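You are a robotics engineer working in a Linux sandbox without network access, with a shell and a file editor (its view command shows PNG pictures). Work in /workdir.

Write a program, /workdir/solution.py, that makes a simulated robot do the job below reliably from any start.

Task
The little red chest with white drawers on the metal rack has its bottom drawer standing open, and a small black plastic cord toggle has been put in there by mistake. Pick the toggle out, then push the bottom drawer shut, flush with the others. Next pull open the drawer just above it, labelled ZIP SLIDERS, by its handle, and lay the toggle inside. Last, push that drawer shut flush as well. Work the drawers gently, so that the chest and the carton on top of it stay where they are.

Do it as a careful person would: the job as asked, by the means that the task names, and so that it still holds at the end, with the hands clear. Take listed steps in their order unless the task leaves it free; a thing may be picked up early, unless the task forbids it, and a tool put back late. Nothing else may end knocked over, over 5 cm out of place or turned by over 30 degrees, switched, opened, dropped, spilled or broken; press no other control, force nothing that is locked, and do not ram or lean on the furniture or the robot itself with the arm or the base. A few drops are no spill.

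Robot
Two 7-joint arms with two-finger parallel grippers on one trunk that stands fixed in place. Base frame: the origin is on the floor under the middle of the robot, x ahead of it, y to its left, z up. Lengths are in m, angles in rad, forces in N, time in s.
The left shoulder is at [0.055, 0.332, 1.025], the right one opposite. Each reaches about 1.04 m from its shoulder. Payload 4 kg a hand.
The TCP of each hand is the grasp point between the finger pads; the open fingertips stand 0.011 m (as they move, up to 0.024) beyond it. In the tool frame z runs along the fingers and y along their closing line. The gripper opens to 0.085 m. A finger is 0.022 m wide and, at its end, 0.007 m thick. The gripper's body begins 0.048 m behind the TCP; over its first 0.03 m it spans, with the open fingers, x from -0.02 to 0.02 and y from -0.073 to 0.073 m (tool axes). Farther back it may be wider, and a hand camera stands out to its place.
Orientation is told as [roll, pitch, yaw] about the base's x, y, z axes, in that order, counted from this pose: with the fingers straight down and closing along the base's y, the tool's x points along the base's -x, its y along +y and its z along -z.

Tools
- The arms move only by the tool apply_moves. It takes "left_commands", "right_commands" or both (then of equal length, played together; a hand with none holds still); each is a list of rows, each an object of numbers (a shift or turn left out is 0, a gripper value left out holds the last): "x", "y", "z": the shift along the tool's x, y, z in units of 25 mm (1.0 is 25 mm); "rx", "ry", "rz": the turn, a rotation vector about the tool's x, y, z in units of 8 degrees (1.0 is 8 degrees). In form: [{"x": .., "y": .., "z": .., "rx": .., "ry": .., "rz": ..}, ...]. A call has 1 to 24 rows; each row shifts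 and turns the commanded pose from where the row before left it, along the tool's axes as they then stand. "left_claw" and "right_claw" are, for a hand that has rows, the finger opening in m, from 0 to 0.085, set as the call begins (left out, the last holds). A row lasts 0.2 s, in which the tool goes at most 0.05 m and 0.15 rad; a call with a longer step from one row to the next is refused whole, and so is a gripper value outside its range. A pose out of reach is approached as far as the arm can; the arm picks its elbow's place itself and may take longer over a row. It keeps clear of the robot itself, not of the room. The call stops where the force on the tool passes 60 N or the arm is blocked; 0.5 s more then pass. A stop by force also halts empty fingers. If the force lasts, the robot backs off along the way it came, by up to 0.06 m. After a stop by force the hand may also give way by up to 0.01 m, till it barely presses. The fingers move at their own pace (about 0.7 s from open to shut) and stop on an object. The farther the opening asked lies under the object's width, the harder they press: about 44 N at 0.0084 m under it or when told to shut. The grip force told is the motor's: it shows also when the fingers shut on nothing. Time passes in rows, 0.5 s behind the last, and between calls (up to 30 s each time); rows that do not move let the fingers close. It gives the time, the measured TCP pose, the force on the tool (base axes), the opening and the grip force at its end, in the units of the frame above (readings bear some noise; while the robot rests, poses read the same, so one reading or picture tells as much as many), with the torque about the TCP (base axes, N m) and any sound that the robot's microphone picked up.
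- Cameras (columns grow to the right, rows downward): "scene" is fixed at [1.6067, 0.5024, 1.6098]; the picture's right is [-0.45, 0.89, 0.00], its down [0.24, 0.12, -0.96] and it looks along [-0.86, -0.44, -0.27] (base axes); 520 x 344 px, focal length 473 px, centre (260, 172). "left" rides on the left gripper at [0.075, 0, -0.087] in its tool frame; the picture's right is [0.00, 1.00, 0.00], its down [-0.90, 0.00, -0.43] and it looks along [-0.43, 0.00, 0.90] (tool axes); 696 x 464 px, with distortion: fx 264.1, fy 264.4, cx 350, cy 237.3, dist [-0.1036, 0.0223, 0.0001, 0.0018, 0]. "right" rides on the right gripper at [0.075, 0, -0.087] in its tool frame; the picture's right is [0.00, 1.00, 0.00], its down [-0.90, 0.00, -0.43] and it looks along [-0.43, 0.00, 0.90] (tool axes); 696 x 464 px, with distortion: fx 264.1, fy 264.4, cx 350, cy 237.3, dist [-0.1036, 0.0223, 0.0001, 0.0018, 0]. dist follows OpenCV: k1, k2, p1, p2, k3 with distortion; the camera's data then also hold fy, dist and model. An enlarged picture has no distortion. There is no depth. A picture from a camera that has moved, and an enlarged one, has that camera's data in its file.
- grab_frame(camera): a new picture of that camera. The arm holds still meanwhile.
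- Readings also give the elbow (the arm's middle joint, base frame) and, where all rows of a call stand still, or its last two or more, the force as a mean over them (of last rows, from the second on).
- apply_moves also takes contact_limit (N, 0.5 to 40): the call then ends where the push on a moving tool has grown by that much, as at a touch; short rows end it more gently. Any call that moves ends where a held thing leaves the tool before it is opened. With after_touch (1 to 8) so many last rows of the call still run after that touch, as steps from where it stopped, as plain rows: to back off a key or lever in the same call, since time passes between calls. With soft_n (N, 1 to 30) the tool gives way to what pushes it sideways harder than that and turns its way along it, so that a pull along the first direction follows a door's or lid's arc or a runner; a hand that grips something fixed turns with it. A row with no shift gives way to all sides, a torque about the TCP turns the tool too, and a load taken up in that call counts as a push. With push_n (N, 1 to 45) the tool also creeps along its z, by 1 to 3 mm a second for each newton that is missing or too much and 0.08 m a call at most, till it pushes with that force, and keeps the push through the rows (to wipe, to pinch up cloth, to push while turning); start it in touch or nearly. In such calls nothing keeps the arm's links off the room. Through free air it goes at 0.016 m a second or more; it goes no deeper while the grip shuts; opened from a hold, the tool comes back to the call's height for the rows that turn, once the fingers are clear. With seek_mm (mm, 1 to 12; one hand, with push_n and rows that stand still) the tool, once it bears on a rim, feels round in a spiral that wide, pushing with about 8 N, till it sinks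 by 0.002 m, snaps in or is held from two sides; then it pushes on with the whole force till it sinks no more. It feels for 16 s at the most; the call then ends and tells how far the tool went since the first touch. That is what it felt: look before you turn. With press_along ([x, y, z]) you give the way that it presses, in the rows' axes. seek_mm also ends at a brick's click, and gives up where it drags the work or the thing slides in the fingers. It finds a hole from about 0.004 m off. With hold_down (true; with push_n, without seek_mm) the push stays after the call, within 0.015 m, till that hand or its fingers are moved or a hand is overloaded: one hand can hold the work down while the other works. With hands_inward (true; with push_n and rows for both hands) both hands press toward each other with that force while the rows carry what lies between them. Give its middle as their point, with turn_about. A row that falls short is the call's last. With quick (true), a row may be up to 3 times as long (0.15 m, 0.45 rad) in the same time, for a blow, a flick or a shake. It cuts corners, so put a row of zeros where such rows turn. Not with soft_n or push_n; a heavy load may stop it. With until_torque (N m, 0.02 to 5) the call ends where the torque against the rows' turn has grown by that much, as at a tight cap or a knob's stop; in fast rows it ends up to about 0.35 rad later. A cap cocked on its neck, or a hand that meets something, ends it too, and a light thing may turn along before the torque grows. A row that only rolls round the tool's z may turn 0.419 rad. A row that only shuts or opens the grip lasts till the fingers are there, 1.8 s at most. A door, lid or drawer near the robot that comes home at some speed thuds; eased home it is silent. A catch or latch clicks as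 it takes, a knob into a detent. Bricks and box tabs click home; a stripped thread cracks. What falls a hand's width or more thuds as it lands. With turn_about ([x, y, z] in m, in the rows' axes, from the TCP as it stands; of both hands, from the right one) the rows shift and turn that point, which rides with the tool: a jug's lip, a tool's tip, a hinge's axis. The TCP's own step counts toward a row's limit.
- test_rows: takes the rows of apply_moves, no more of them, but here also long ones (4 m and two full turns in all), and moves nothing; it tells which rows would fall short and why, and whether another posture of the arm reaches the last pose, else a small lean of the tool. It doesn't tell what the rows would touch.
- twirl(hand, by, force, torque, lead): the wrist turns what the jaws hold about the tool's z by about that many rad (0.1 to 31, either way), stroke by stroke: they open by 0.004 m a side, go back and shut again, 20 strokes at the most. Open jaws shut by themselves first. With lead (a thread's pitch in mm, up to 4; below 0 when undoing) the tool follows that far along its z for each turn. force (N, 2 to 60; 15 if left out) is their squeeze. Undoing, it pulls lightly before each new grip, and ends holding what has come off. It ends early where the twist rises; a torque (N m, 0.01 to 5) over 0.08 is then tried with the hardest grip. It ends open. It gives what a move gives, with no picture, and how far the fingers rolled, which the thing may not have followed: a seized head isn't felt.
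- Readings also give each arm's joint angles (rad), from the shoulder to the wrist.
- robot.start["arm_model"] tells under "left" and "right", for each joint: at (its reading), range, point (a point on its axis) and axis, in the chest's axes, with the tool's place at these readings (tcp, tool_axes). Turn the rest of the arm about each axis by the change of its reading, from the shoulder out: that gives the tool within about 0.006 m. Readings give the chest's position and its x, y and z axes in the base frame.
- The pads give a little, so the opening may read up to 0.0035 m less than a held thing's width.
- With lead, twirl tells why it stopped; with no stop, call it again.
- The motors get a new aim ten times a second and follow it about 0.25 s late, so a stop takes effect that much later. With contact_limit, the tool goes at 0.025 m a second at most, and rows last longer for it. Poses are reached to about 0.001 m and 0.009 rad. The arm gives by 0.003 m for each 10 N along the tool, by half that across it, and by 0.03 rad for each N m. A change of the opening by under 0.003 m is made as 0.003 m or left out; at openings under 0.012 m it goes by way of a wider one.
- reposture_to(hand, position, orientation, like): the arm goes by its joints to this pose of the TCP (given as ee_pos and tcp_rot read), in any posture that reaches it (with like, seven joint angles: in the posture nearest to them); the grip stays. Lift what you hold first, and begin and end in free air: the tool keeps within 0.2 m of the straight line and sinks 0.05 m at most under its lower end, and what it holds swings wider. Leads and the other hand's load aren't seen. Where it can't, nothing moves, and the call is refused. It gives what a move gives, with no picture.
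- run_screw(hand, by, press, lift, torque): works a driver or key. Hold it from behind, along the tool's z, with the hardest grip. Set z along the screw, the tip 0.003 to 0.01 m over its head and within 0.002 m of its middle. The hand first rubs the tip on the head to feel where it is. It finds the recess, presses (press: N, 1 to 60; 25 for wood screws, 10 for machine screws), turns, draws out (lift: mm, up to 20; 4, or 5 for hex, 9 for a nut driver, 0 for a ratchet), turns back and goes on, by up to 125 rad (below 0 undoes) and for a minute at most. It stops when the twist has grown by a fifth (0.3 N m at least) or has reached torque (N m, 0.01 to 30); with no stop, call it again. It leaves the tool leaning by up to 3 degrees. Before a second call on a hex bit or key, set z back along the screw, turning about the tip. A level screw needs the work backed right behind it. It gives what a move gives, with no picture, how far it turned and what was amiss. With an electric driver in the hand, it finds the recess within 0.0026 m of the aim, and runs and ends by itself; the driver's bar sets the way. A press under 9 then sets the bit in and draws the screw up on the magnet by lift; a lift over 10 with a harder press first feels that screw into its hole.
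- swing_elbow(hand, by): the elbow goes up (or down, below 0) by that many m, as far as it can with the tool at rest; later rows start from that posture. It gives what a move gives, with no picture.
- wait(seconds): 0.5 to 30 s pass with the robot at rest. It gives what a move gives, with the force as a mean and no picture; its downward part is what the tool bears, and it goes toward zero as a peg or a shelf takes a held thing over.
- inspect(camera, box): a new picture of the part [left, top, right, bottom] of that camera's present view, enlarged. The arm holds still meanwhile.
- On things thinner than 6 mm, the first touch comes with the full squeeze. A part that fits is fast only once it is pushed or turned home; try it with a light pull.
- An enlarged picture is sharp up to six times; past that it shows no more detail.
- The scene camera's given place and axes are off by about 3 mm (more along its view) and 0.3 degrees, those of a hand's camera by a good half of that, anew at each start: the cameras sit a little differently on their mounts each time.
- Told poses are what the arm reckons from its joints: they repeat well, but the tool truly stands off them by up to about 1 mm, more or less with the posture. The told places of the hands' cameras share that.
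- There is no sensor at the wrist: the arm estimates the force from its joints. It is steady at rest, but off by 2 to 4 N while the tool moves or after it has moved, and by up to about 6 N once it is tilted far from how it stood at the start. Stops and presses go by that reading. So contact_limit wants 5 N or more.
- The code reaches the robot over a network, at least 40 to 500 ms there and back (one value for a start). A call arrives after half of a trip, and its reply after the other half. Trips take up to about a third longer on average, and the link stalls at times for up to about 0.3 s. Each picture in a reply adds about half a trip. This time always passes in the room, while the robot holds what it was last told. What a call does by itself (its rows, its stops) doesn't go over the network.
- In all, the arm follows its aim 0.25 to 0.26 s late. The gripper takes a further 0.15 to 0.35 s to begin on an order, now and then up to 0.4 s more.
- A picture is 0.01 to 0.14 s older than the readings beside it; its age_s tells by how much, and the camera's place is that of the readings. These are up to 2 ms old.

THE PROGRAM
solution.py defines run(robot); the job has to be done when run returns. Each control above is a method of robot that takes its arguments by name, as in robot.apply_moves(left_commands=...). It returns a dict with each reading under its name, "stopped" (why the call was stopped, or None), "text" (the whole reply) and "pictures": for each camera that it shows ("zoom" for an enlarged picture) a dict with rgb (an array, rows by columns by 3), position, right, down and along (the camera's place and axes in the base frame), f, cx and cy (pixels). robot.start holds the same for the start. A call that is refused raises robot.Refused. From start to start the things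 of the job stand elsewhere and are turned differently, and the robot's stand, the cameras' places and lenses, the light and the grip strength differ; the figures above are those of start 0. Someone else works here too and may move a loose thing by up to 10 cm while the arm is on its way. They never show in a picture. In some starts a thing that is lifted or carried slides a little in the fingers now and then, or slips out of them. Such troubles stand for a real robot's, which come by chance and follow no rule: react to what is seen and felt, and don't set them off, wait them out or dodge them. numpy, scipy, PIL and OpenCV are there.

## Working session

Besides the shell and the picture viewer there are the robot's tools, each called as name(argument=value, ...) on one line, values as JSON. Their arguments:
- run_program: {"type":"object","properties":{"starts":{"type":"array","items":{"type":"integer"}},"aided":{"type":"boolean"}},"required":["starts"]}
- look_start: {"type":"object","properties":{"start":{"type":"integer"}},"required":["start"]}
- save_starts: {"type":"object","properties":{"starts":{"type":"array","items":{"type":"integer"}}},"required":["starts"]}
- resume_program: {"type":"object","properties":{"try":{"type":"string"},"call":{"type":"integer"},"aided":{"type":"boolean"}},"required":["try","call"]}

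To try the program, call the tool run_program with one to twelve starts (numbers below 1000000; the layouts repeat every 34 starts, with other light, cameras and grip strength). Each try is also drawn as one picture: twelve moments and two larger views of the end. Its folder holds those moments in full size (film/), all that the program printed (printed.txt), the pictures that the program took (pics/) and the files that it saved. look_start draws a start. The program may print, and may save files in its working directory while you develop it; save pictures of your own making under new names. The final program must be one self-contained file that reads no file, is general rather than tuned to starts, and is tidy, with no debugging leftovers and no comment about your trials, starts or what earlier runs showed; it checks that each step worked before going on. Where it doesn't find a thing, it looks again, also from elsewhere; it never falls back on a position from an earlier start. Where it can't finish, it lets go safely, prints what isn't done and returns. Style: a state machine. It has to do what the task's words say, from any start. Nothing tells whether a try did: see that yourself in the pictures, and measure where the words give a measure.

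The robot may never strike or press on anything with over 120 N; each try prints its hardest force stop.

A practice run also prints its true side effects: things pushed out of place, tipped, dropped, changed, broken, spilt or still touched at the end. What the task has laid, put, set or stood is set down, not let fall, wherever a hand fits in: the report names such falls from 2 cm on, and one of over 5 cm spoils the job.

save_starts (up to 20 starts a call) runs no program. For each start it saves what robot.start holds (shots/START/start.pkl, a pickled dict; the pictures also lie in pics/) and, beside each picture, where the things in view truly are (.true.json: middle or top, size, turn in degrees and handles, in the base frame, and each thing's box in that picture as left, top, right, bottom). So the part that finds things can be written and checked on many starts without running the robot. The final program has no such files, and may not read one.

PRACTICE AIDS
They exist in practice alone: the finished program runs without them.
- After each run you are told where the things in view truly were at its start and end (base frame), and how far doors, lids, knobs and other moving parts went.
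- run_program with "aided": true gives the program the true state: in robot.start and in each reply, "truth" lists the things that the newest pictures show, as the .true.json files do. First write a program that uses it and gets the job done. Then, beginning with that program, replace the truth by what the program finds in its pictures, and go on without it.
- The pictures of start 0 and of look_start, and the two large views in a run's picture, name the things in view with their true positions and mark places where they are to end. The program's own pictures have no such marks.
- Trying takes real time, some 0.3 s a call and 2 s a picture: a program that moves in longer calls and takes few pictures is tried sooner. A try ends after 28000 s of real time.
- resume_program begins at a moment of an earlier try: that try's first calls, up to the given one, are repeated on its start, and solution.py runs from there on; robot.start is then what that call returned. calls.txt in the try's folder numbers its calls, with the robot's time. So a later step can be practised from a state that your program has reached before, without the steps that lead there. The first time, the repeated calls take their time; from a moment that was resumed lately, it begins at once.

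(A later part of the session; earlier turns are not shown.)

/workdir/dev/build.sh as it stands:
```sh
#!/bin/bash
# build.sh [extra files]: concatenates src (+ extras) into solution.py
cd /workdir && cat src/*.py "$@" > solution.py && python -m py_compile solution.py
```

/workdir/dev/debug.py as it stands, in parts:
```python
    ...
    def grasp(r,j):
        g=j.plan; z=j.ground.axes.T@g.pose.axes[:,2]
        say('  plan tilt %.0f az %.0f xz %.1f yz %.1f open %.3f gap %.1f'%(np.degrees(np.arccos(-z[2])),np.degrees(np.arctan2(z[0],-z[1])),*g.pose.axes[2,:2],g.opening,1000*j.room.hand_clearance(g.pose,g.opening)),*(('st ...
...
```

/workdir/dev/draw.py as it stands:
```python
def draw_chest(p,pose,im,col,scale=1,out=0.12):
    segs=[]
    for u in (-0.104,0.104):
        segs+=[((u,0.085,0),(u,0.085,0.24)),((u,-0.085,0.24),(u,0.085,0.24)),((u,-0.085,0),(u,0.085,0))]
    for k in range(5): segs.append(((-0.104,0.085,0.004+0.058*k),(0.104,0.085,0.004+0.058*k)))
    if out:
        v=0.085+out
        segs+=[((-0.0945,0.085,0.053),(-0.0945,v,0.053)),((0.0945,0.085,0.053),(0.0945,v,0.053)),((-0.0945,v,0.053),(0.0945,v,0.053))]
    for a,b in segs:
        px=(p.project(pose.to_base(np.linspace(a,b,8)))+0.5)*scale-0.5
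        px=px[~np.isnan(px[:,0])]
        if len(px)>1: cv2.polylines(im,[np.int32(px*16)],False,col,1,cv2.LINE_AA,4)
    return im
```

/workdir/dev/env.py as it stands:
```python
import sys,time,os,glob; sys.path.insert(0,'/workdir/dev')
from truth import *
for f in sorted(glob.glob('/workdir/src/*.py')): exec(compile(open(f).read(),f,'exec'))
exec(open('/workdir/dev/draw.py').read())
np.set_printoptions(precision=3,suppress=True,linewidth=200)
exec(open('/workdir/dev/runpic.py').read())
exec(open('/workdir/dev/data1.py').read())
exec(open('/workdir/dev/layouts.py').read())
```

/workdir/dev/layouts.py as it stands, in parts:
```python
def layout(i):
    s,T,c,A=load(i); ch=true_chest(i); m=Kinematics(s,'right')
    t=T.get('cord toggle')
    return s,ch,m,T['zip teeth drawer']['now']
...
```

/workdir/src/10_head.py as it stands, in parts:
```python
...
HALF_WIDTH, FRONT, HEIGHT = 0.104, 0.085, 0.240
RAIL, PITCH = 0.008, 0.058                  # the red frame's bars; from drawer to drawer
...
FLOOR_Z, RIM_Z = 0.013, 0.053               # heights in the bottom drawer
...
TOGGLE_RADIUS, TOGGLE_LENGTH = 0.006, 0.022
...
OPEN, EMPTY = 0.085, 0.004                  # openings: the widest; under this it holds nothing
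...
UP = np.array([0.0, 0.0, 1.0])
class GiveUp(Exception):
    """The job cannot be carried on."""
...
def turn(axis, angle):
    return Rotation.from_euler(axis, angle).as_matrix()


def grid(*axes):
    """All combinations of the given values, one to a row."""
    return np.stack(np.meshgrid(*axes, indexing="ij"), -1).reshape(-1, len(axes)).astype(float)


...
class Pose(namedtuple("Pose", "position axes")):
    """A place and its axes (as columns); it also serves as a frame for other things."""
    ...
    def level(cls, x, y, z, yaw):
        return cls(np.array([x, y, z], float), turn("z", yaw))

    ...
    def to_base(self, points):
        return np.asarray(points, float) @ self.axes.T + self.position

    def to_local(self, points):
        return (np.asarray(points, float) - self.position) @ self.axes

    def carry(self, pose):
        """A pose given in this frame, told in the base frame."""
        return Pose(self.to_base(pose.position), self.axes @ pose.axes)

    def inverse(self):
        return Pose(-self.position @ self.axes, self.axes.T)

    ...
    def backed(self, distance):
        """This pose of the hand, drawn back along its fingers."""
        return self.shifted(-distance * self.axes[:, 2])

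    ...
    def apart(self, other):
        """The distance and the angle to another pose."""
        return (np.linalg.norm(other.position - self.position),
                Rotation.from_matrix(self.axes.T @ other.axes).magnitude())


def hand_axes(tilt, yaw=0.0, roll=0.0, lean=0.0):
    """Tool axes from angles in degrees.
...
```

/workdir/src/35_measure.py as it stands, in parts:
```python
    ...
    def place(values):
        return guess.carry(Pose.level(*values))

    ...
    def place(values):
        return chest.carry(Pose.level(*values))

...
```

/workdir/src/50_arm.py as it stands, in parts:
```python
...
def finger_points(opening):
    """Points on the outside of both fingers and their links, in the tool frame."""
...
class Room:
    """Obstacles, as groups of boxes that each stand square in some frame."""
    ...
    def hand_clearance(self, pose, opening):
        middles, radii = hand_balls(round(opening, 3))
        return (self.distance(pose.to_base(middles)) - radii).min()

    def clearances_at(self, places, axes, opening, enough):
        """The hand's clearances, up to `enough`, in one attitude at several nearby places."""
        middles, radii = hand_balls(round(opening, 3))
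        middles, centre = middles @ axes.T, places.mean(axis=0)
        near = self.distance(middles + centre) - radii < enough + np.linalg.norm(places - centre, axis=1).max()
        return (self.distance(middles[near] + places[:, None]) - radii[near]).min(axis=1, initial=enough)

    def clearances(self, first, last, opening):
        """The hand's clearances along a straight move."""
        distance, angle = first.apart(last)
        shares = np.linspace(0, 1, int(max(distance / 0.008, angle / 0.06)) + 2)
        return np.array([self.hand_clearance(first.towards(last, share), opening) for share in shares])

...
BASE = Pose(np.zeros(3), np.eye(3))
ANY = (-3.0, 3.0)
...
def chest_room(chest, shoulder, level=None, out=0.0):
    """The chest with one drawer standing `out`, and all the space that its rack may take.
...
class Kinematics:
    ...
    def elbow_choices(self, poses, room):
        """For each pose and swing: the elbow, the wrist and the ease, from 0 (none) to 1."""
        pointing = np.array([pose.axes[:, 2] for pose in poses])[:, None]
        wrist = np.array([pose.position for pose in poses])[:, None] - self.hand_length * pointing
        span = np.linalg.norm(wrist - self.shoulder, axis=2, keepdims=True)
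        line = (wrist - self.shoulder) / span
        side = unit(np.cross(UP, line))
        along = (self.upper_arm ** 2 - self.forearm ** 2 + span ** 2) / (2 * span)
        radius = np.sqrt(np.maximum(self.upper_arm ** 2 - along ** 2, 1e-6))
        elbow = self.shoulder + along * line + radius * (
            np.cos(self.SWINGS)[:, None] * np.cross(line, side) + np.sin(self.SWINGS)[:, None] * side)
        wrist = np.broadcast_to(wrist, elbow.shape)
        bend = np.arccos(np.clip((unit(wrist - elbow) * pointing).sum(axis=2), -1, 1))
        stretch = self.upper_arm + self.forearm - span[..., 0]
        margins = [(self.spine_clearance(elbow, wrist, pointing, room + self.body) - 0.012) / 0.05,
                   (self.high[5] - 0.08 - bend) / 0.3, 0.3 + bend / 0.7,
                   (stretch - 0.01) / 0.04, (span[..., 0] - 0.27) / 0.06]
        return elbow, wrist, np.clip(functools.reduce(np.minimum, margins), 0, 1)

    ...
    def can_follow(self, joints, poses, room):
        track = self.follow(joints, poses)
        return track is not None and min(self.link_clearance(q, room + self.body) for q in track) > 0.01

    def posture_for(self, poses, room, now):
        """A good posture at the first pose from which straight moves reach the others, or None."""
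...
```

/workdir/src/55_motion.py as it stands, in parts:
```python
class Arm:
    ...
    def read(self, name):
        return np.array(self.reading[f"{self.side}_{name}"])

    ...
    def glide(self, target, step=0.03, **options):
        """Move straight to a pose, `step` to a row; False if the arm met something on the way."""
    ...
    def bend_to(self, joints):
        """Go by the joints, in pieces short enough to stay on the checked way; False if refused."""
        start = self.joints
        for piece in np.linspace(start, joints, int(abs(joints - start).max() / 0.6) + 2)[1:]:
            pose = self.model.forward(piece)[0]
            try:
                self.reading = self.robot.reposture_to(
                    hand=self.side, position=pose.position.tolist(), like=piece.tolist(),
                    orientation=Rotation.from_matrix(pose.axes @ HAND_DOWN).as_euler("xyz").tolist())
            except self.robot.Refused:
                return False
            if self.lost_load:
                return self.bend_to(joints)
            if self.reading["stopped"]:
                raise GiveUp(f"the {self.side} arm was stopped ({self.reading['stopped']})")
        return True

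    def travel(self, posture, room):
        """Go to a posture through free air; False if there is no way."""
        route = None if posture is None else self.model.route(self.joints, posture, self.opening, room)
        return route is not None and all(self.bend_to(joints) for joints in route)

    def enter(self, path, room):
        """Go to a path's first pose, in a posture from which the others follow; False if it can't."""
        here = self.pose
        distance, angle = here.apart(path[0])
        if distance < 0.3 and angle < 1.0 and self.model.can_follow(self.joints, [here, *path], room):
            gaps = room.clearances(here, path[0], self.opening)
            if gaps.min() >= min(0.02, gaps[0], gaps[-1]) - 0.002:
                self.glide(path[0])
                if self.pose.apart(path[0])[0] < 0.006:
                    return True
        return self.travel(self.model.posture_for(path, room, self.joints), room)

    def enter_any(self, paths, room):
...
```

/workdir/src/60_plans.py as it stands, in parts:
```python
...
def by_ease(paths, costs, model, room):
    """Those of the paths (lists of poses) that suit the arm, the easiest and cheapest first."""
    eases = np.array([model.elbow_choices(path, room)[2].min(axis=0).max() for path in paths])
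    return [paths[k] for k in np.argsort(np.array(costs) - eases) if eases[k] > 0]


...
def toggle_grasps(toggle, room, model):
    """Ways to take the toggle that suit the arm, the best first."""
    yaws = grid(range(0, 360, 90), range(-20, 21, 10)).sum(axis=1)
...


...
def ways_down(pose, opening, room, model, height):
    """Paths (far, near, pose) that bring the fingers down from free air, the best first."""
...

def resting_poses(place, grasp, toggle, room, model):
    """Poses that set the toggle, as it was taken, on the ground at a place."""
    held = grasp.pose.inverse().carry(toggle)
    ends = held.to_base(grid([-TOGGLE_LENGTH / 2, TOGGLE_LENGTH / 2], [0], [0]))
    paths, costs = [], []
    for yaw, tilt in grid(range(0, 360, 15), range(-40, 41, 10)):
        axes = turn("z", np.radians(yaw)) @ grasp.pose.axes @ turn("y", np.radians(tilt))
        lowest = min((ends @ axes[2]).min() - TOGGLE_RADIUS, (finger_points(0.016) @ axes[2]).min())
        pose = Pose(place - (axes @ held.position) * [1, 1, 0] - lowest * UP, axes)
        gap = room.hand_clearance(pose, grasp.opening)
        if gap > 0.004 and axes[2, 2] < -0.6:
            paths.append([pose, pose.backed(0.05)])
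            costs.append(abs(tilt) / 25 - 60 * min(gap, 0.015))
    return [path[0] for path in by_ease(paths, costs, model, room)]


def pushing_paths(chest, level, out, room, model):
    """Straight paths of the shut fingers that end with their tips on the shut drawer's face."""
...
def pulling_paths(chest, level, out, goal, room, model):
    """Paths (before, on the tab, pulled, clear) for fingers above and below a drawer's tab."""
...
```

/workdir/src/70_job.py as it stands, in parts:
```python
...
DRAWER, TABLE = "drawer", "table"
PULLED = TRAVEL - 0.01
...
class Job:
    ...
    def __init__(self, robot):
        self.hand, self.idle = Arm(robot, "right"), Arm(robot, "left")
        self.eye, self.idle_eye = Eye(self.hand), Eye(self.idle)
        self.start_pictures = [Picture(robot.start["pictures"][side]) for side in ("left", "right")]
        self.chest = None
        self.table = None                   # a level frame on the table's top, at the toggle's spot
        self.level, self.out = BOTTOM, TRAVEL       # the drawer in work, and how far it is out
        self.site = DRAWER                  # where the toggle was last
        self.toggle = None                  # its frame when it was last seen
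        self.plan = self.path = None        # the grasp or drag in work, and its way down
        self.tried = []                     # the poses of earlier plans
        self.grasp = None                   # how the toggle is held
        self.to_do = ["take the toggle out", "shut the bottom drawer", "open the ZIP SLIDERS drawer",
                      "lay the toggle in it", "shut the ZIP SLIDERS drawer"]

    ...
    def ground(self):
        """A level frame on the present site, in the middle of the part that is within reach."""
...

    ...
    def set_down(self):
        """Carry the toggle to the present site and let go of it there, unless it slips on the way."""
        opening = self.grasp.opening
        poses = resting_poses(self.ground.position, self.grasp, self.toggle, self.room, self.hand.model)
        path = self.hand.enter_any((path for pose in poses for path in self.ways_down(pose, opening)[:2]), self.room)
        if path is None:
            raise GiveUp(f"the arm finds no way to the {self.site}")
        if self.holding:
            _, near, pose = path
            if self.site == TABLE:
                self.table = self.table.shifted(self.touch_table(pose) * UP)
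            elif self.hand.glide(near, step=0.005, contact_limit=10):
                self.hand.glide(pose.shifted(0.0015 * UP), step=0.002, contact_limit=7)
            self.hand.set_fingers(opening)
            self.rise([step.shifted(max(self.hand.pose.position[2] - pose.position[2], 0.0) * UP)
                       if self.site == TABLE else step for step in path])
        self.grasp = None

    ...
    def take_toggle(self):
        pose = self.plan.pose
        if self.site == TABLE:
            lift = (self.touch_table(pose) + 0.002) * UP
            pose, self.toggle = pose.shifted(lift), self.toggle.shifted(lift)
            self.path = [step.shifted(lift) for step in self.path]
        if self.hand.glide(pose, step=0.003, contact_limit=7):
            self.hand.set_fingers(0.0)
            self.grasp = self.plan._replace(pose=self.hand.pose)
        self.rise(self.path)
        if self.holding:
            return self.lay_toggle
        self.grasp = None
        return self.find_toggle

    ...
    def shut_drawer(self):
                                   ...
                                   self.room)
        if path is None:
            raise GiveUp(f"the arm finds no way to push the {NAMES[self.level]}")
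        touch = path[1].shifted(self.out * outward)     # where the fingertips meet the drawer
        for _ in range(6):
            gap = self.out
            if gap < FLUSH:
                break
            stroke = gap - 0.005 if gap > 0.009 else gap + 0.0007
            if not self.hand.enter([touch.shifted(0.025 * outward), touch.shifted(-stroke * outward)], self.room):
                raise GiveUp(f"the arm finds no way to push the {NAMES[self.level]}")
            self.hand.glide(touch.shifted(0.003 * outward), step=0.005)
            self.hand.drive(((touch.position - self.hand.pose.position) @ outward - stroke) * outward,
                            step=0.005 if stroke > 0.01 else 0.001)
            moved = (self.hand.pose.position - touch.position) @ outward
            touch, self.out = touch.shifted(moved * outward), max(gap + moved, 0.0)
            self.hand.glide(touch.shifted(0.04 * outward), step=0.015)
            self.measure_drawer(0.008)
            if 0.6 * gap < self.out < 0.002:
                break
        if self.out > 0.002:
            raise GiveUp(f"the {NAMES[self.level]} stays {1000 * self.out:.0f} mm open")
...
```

```bash
cd /workdir; python - <<'E'
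import re
def sub(f,a,b):
    s=open(f).read(); assert s.count(a)==1,(f,a,s.count(a)); open(f,'w').write(s.replace(a,b))
sub('src/50_arm.py',"""                   (stretch - 0.01) / 0.04, (span[..., 0] - 0.27) / 0.06]
""","""                   (stretch - 0.01) / 0.04, (span[..., 0] - 0.27) / 0.06,
                   np.maximum((1.35 - self.SWINGS) / 0.25,     # the robot shuns a low elbow near its midline
                              (-0.05 - elbow[..., 1]) / 0.03)]
""")
sub('src/60_plans.py','''def resting_poses(place, grasp, toggle, room, model):
    """Poses that set the toggle, as it was taken, on the ground at a place."""
    held = grasp.pose.inverse().carry(toggle)
    ends = held.to_base(grid([-TOGGLE_LENGTH / 2, TOGGLE_LENGTH / 2], [0], [0]))
    paths, costs = [], []
    for yaw, tilt in grid(range(0, 360, 15), range(-40, 41, 10)):
        axes = turn("z", np.radians(yaw)) @ grasp.pose.axes @ turn("y", np.radians(tilt))
        lowest = min((ends @ axes[2]).min() - TOGGLE_RADIUS, (finger_points(0.016) @ axes[2]).min())
        pose = Pose(place - (axes @ held.position) * [1, 1, 0] - lowest * UP, axes)
        gap = room.hand_clearance(pose, grasp.opening)
        if gap > 0.004 and axes[2, 2] < -0.6:
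            paths.append([pose, pose.backed(0.05)])
            costs.append(abs(tilt) / 25 - 60 * min(gap, 0.015))
    return [path[0] for path in by_ease(paths, costs, model, room)]
''','''def resting_poses(ground, offsets, held, opening, room, model):
    """Poses that set a held toggle on the ground at one of some offsets, the best first."""
    ends = held.to_base(grid([-TOGGLE_LENGTH / 2, TOGGLE_LENGTH / 2], [0], [0]))
    paths, costs = [], []
    for tilt, yaw in grid(range(-54, 55, 6), range(0, 360, 10)):
        axes = hand_axes(tilt, yaw)
        under = (ends @ axes[2]).min() - TOGGLE_RADIUS
        lowest = min(under, (finger_points(0.016) @ axes[2]).min())
        fall = held.position @ axes[2] - TOGGLE_RADIUS - lowest
        places = ground.to_base(offsets) - (axes @ held.position) * [1, 1, 0] - lowest * UP
        gaps = room.clearances_at(places, axes, opening, 0.012)
        faults = 100 * (fall - gaps) + 10 * np.linalg.norm(offsets, axis=1)
        for k in np.argsort(faults)[:4]:
            if gaps[k] > 0.0035 and fall < 0.012:
                paths.append([Pose(places[k], axes), Pose(places[k] + 0.04 * UP, axes)])
                costs.append(faults[k])
    return [path[0] for path in by_ease(paths, costs, model, room)]
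''')
sub('src/60_plans.py',"""        under = (ends @ axes[2]).min() - TOGGLE_RADIUS
        lowest = min(under, (finger_points(0.016) @ axes[2]).min())
""","""        lowest = min((ends @ axes[2]).min() - TOGGLE_RADIUS, (finger_points(0.016) @ axes[2]).min())
""")
sub('src/70_job.py',"""        opening = self.grasp.opening
        poses = resting_poses(self.ground.position, self.grasp, self.toggle, self.room, self.hand.model)
""","""        opening = round(self.hand.opening + 0.01, 3)
        offsets = np.zeros((1, 3)) if self.site == TABLE else grid([-0.04, 0, 0.04], [-0.024, -0.012, 0, 0.012], [0])
        poses = resting_poses(self.ground, offsets, self.held, opening, self.room, self.hand.model)
""")
s=open('src/70_job.py').read()
s=s.replace("""        self.grasp = None                   # how the toggle is held
""","""        self.held = None                    # the toggle's frame in the hand's, while it is held
""").replace("self.grasp = self.plan._replace(pose=self.hand.pose)","self.held = self.hand.pose.inverse().carry(self.toggle)").replace("self.grasp","self.held")
open('src/70_job.py','w').write(s)
sub('src/55_motion.py','''        """Go by the joints, in pieces short enough to stay on the checked way; False if refused."""''','''        """Go by the joints, in pieces short enough to keep to the checked way; False if the arm leaves it."""''')
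sub('src/55_motion.py','''                raise GiveUp(f"the {self.side} arm was stopped ({self.reading['stopped']})")
''','''                raise GiveUp(f"the {self.side} arm was stopped ({self.reading['stopped']})")
            if abs(self.joints - piece).max() > 0.3:
                return False
''')
sub('src/55_motion.py','''        here = self.pose
        distance, angle = here.apart(path[0])
        if distance < 0.3 and angle < 1.0 and self.model.can_follow(self.joints, [here, *path], room):
            gaps = room.clearances(here, path[0], self.opening)
            if gaps.min() >= min(0.02, gaps[0], gaps[-1]) - 0.002:
                self.glide(path[0])
                if self.pose.apart(path[0])[0] < 0.006:
                    return True
        return self.travel(self.model.posture_for(path, room, self.joints), room)
''','''        for _ in range(3):
            here = self.pose
            distance, angle = here.apart(path[0])
            if distance < 0.3 and angle < 1.0 and self.model.can_follow(self.joints, [here, *path], room):
                gaps = room.clearances(here, path[0], self.opening)
                if gaps.min() >= min(0.02, gaps[0], gaps[-1]) - 0.002:
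                    self.glide(path[0])
                    if self.pose.apart(path[0])[0] < 0.007:
                        return True
            before = self.joints
            if self.travel(self.model.posture_for(path, room, before), room):
                return True
            if np.array_equal(self.joints, before):
                break
        return False
''')
E
cat > /tmp/t9.py <<'E'
exec(open('/workdir/dev/env.py').read())
class H: pass
for i in range(int(sys.argv[1]),34,2):
    s,ch,m,out=layout(i); t0=time.time(); sh=ch.to_local(m.shoulder)
    h=H(); h.model=m; h.opening=OPEN; h.pose=m.tool
    def first(paths,room):
        for k,p in enumerate(itertools.islice(paths,12)):
            if m.posture_for(p,room,m.rest) is not None: return k,p
        return 'X',None
    def att(p):
        if p is None: return '--'
        z=ch.axes.T@p.axes[:,2]; return 't%.0f/a%.0f'%(np.degrees(np.arccos(-z[2])),np.degrees(np.arctan2(z[0],-z[1])))
    line='%2d sh %.2f %.2f'%(i,*sh[:2])
    for lv,o in ((0,out),(1,0.117)):
        room=chest_room(ch,m.shoulder,lv,o)
        P=pushing_paths(ch,lv,o,chest_room(ch,m.shoulder,lv),m); k,p=first(P,room); line+=' push %s/%d %s'%(k,len(P),att(p and p[0]))
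    room=chest_room(ch,m.shoulder,1,0.0); P=pulling_paths(ch,1,0.0,PULLED,room,m); k,p=first(P,room); line+=' pull %s/%d %s'%(k,len(P),att(p and p[0]))
    o=0.115; room=chest_room(ch,m.shoulder,1,o); ground=ch.carry(Pose.level(0,FRONT+o/2,PITCH+FLOOR_Z,0))
    tg=Pose.level(0.5,-0.1,0.762,0.3); troom=Room((BASE,[(ANY,ANY,(-1,0.72))])); G=toggle_grasps(tg,troom,m)
    for g in (G[0],next(g for g in G if abs(g.opening-G[0].opening)>0.005)):
        op=g.opening-0.004
        P=resting_poses(ground,grid([-0.04, 0, 0.04], [-0.024, -0.012, 0, 0.012], [0]),g.pose.inverse().carry(tg),op,room,m)
        k,p=first((w for q in P for w in ways_down(q,op,room,m,0.05)[:2]),room)
        line+=' lay%.0f %s/%d %s'%(1000*op,k,len(P),att(p and p[2]))+(' g%.0f %s'%(1000*room.hand_clearance(p[2],op),(1000*ground.to_local(p[2].position)).round()[:2]) if p else '')
    print(line,'%.0fs'%(time.time()-t0),flush=True)
E
export OMP_NUM_THREADS=1; (python /tmp/t9.py 0 > /tmp/o0 2>&1 & python /tmp/t9.py 1 > /tmp/o1 2>&1; wait); sort -n /tmp/o0 /tmp/o1
```

```text
 0 sh -0.55 0.20 push 0/15 t70/a0 push 0/15 t70/a10 pull 0/10 t90/a5 lay32 0/151 t30/a30 g12 [-5. -3.] lay22 0/220 t30/a20 g12 [-2.  5.] 11s
 1 sh -0.54 0.20 push 0/15 t70/a0 push 0/15 t70/a10 pull 0/10 t90/a5 lay32 0/169 t30/a20 g16 [-3. -3.] lay22 0/245 t30/a20 g12 [-2.  5.] 11s
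 2 sh -0.54 0.25 push 0/12 t70/a0 push 0/12 t70/a0 pull 0/8 t90/a0 lay32 0/169 t30/a20 g16 [-3. -3.] lay22 0/214 t30/a20 g12 [-2.  5.] 13s
 3 sh -0.49 0.25 push 0/15 t70/a0 push 0/14 t70/a0 pull 0/9 t90/a0 lay32 0/224 t30/a10 g11 [-2. 10.] lay22 0/265 t30/a20 g12 [-2.  5.] 11s
 4 sh -0.40 0.20 push 0/17 t70/a0 push 0/18 t70/a0 pull 0/12 t90/a0 lay32 0/317 t18/a20 g12 [-2.  6.] lay22 0/412 t30/a20 g12 [-2.  5.] 9s
 5 sh -0.18 0.29 push 0/10 t70/a-10 push 0/15 t70/a-10 pull 0/9 t90/a-20 lay32 0/257 t30/a-5 g15 [ 1. 10.] lay22 0/307 t30/a5 g20 [-0.  5.] 10s
 6 sh -0.54 0.26 push 0/13 t70/a0 push 0/12 t70/a0 pull 0/8 t90/a0 lay32 0/168 t30/a20 g16 [-3. -3.] lay22 0/200 t30/a20 g12 [-2.  5.] 12s
 7 sh -0.44 0.28 push 0/16 t70/a0 push 0/14 t70/a0 pull 0/10 t90/a0 lay32 0/240 t30/a-0 g16 [-0. 10.] lay22 0/278 t30/a10 g17 [-1.  5.] 12s
 8 sh -0.65 0.20 push 0/14 t70/a10 push 0/12 t70/a20 pull 0/7 t90/a20 lay32 0/38 t42/a40 g9 [ -9. -14.] lay22 0/65 t36/a40 g11 [-5. -7.] 12s
 9 sh -0.53 0.20 push 0/15 t70/a0 push 0/15 t70/a10 pull 0/10 t90/a5 lay32 0/177 t30/a20 g16 [-3. -3.] lay22 0/251 t30/a20 g12 [-2.  5.] 10s
10 sh -0.54 0.32 push 0/12 t70/a0 push 0/12 t70/a0 pull 0/8 t90/a0 lay32 0/168 t30/a10 g11 [-2. 10.] lay22 0/198 t36/a10 g12 [-1.  7.] 13s
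11 sh -0.54 0.28 push 0/11 t70/a0 push 0/11 t70/a0 pull 0/8 t90/a0 lay32 0/160 t36/a10 g16 [-2. -0.] lay22 0/190 t36/a10 g12 [-1.  7.] 12s
12 sh -0.49 0.20 push 0/15 t70/a0 push 0/15 t70/a0 pull 0/11 t90/a5 lay32 0/239 t24/a20 g10 [-3.  8.] lay22 0/316 t30/a20 g12 [-2.  5.] 10s
13 sh -0.44 0.23 push 0/15 t70/a0 push 0/15 t70/a0 pull 0/11 t90/a0 lay32 0/274 t24/a10 g16 [-1.  8.] lay22 0/340 t30/a20 g12 [-2.  5.] 11s
14 sh -0.44 0.20 push 0/18 t70/a-0 push 0/17 t70/a-0 pull 0/12 t90/a0 lay32 0/285 t18/a21 g12 [-2.  6.] lay22 0/369 t30/a11 g17 [-1.  5.] 12s
15 sh -0.54 0.29 push 0/12 t70/a0 push 0/11 t70/a0 pull 0/8 t90/a0 lay32 0/161 t36/a10 g16 [-2. -0.] lay22 0/190 t36/a10 g12 [-1.  7.] 12s
16 sh -0.49 0.27 push 0/13 t70/a0 push 0/13 t70/a0 pull 0/9 t90/a0 lay32 0/212 t30/a10 g11 [-2. 10.] lay22 0/241 t30/a10 g17 [-1.  5.] 10s
17 sh -0.27 0.33 push 0/14 t60/a-0 push 0/17 t70/a-0 pull 0/11 t90/a-5 lay32 0/257 t30/a-5 g15 [ 1. 10.] lay22 0/305 t30/a5 g20 [-0.  5.] 11s
18 sh -0.49 0.27 push 0/13 t70/a0 push 0/13 t70/a0 pull 0/9 t90/a0 lay32 0/214 t30/a10 g11 [-2. 10.] lay22 0/246 t30/a10 g17 [-1.  5.] 12s
19 sh -0.24 0.29 push 0/13 t70/a-10 push 0/17 t70/a-0 pull 0/11 t90/a-5 lay32 0/257 t30/a-5 g15 [ 1. 10.] lay22 0/305 t30/a5 g20 [-0.  5.] 13s
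20 sh -0.49 0.26 push 0/15 t70/a0 push 0/14 t70/a0 pull 0/9 t90/a0 lay32 0/216 t30/a10 g11 [-2. 10.] lay22 0/255 t30/a20 g12 [-2.  5.] 11s
21 sh -0.44 0.26 push 0/18 t70/a0 push 0/16 t70/a0 pull 0/10 t90/a0 lay32 0/250 t30/a10 g11 [-2. 10.] lay22 0/295 t30/a20 g12 [-2.  5.] 11s
22 sh -0.49 0.20 push 0/15 t70/a-0 push 0/15 t70/a-0 pull 0/11 t90/a5 lay32 0/231 t30/a21 g16 [-4. -3.] lay22 0/307 t30/a21 g12 [-2.  5.] 12s
23 sh -0.54 0.27 push 0/11 t70/a0 push 0/10 t70/a0 pull 0/8 t90/a0 lay32 0/165 t36/a10 g16 [-2. -0.] lay22 0/194 t30/a20 g12 [-2.  5.] 12s
24 sh -0.55 0.20 push 0/15 t70/a0 push 0/15 t70/a10 pull 0/10 t90/a5 lay32 0/158 t30/a20 g16 [-3. -3.] lay22 0/226 t30/a20 g12 [-2.  5.] 10s
25 sh -0.53 0.20 push 0/15 t70/a0 push 0/15 t70/a10 pull 0/10 t90/a5 lay32 0/185 t30/a20 g16 [-3. -3.] lay22 0/256 t30/a20 g12 [-2.  5.] 9s
26 sh -0.49 0.25 push 0/15 t70/a0 push 0/14 t70/a0 pull 0/9 t90/a0 lay32 0/219 t30/a10 g11 [-2. 10.] lay22 0/265 t30/a20 g12 [-2.  5.] 11s
27 sh -0.55 0.20 push 0/15 t70/a0 push 0/15 t70/a10 pull 0/10 t90/a5 lay32 0/152 t30/a30 g12 [-5. -3.] lay22 0/221 t30/a20 g12 [-2.  5.] 11s
28 sh -0.54 0.32 push 0/12 t70/a0 push 0/12 t70/a0 pull 0/8 t90/a0 lay32 0/170 t30/a10 g11 [-2. 10.] lay22 0/198 t36/a10 g12 [-1.  7.] 8s
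29 sh -0.47 0.20 push 0/17 t70/a0 push 0/15 t70/a0 pull 0/11 t90/a5 lay32 0/261 t18/a30 g10 [-3.  5.] lay22 0/339 t30/a20 g12 [-2.  5.] 11s
30 sh -0.49 0.28 push 0/13 t70/a0 push 0/13 t70/a0 pull 0/9 t90/a0 lay32 0/209 t30/a10 g11 [-2. 10.] lay22 0/238 t30/a10 g17 [-1.  5.] 12s
31 sh -0.54 0.26 push 0/13 t70/a0 push 0/12 t70/a0 pull 0/8 t90/a0 lay32 0/166 t30/a20 g16 [-3. -3.] lay22 0/198 t30/a20 g12 [-2.  5.] 11s
32 sh -0.53 0.20 push 0/15 t70/a0 push 0/15 t70/a10 pull 0/10 t90/a5 lay32 0/177 t30/a20 g16 [-3. -3.] lay22 0/251 t30/a20 g12 [-2.  5.] 10s
33 sh -0.44 0.24 push 0/15 t70/a0 push 0/15 t70/a0 pull 0/11 t90/a0 lay32 0/265 t24/a10 g16 [-1.  8.] lay22 0/325 t30/a20 g12 [-2.  5.] 10s
```

```bash
cd /workdir; python - <<'E'
def sub(f,a,b):
    s=open(f).read(); assert s.count(a)==1,(f,a,s.count(a)); open(f,'w').write(s.replace(a,b))
sub('src/70_job.py',"else gap + 0.0007","else gap + 0.0015")
sub('src/70_job.py',"step=0.005 if stroke > 0.01 else 0.001)","step=0.005 if stroke > 0.011 else 0.0006)")
E
dev/build.sh dev/debug.py
```

```text
(no output)
```

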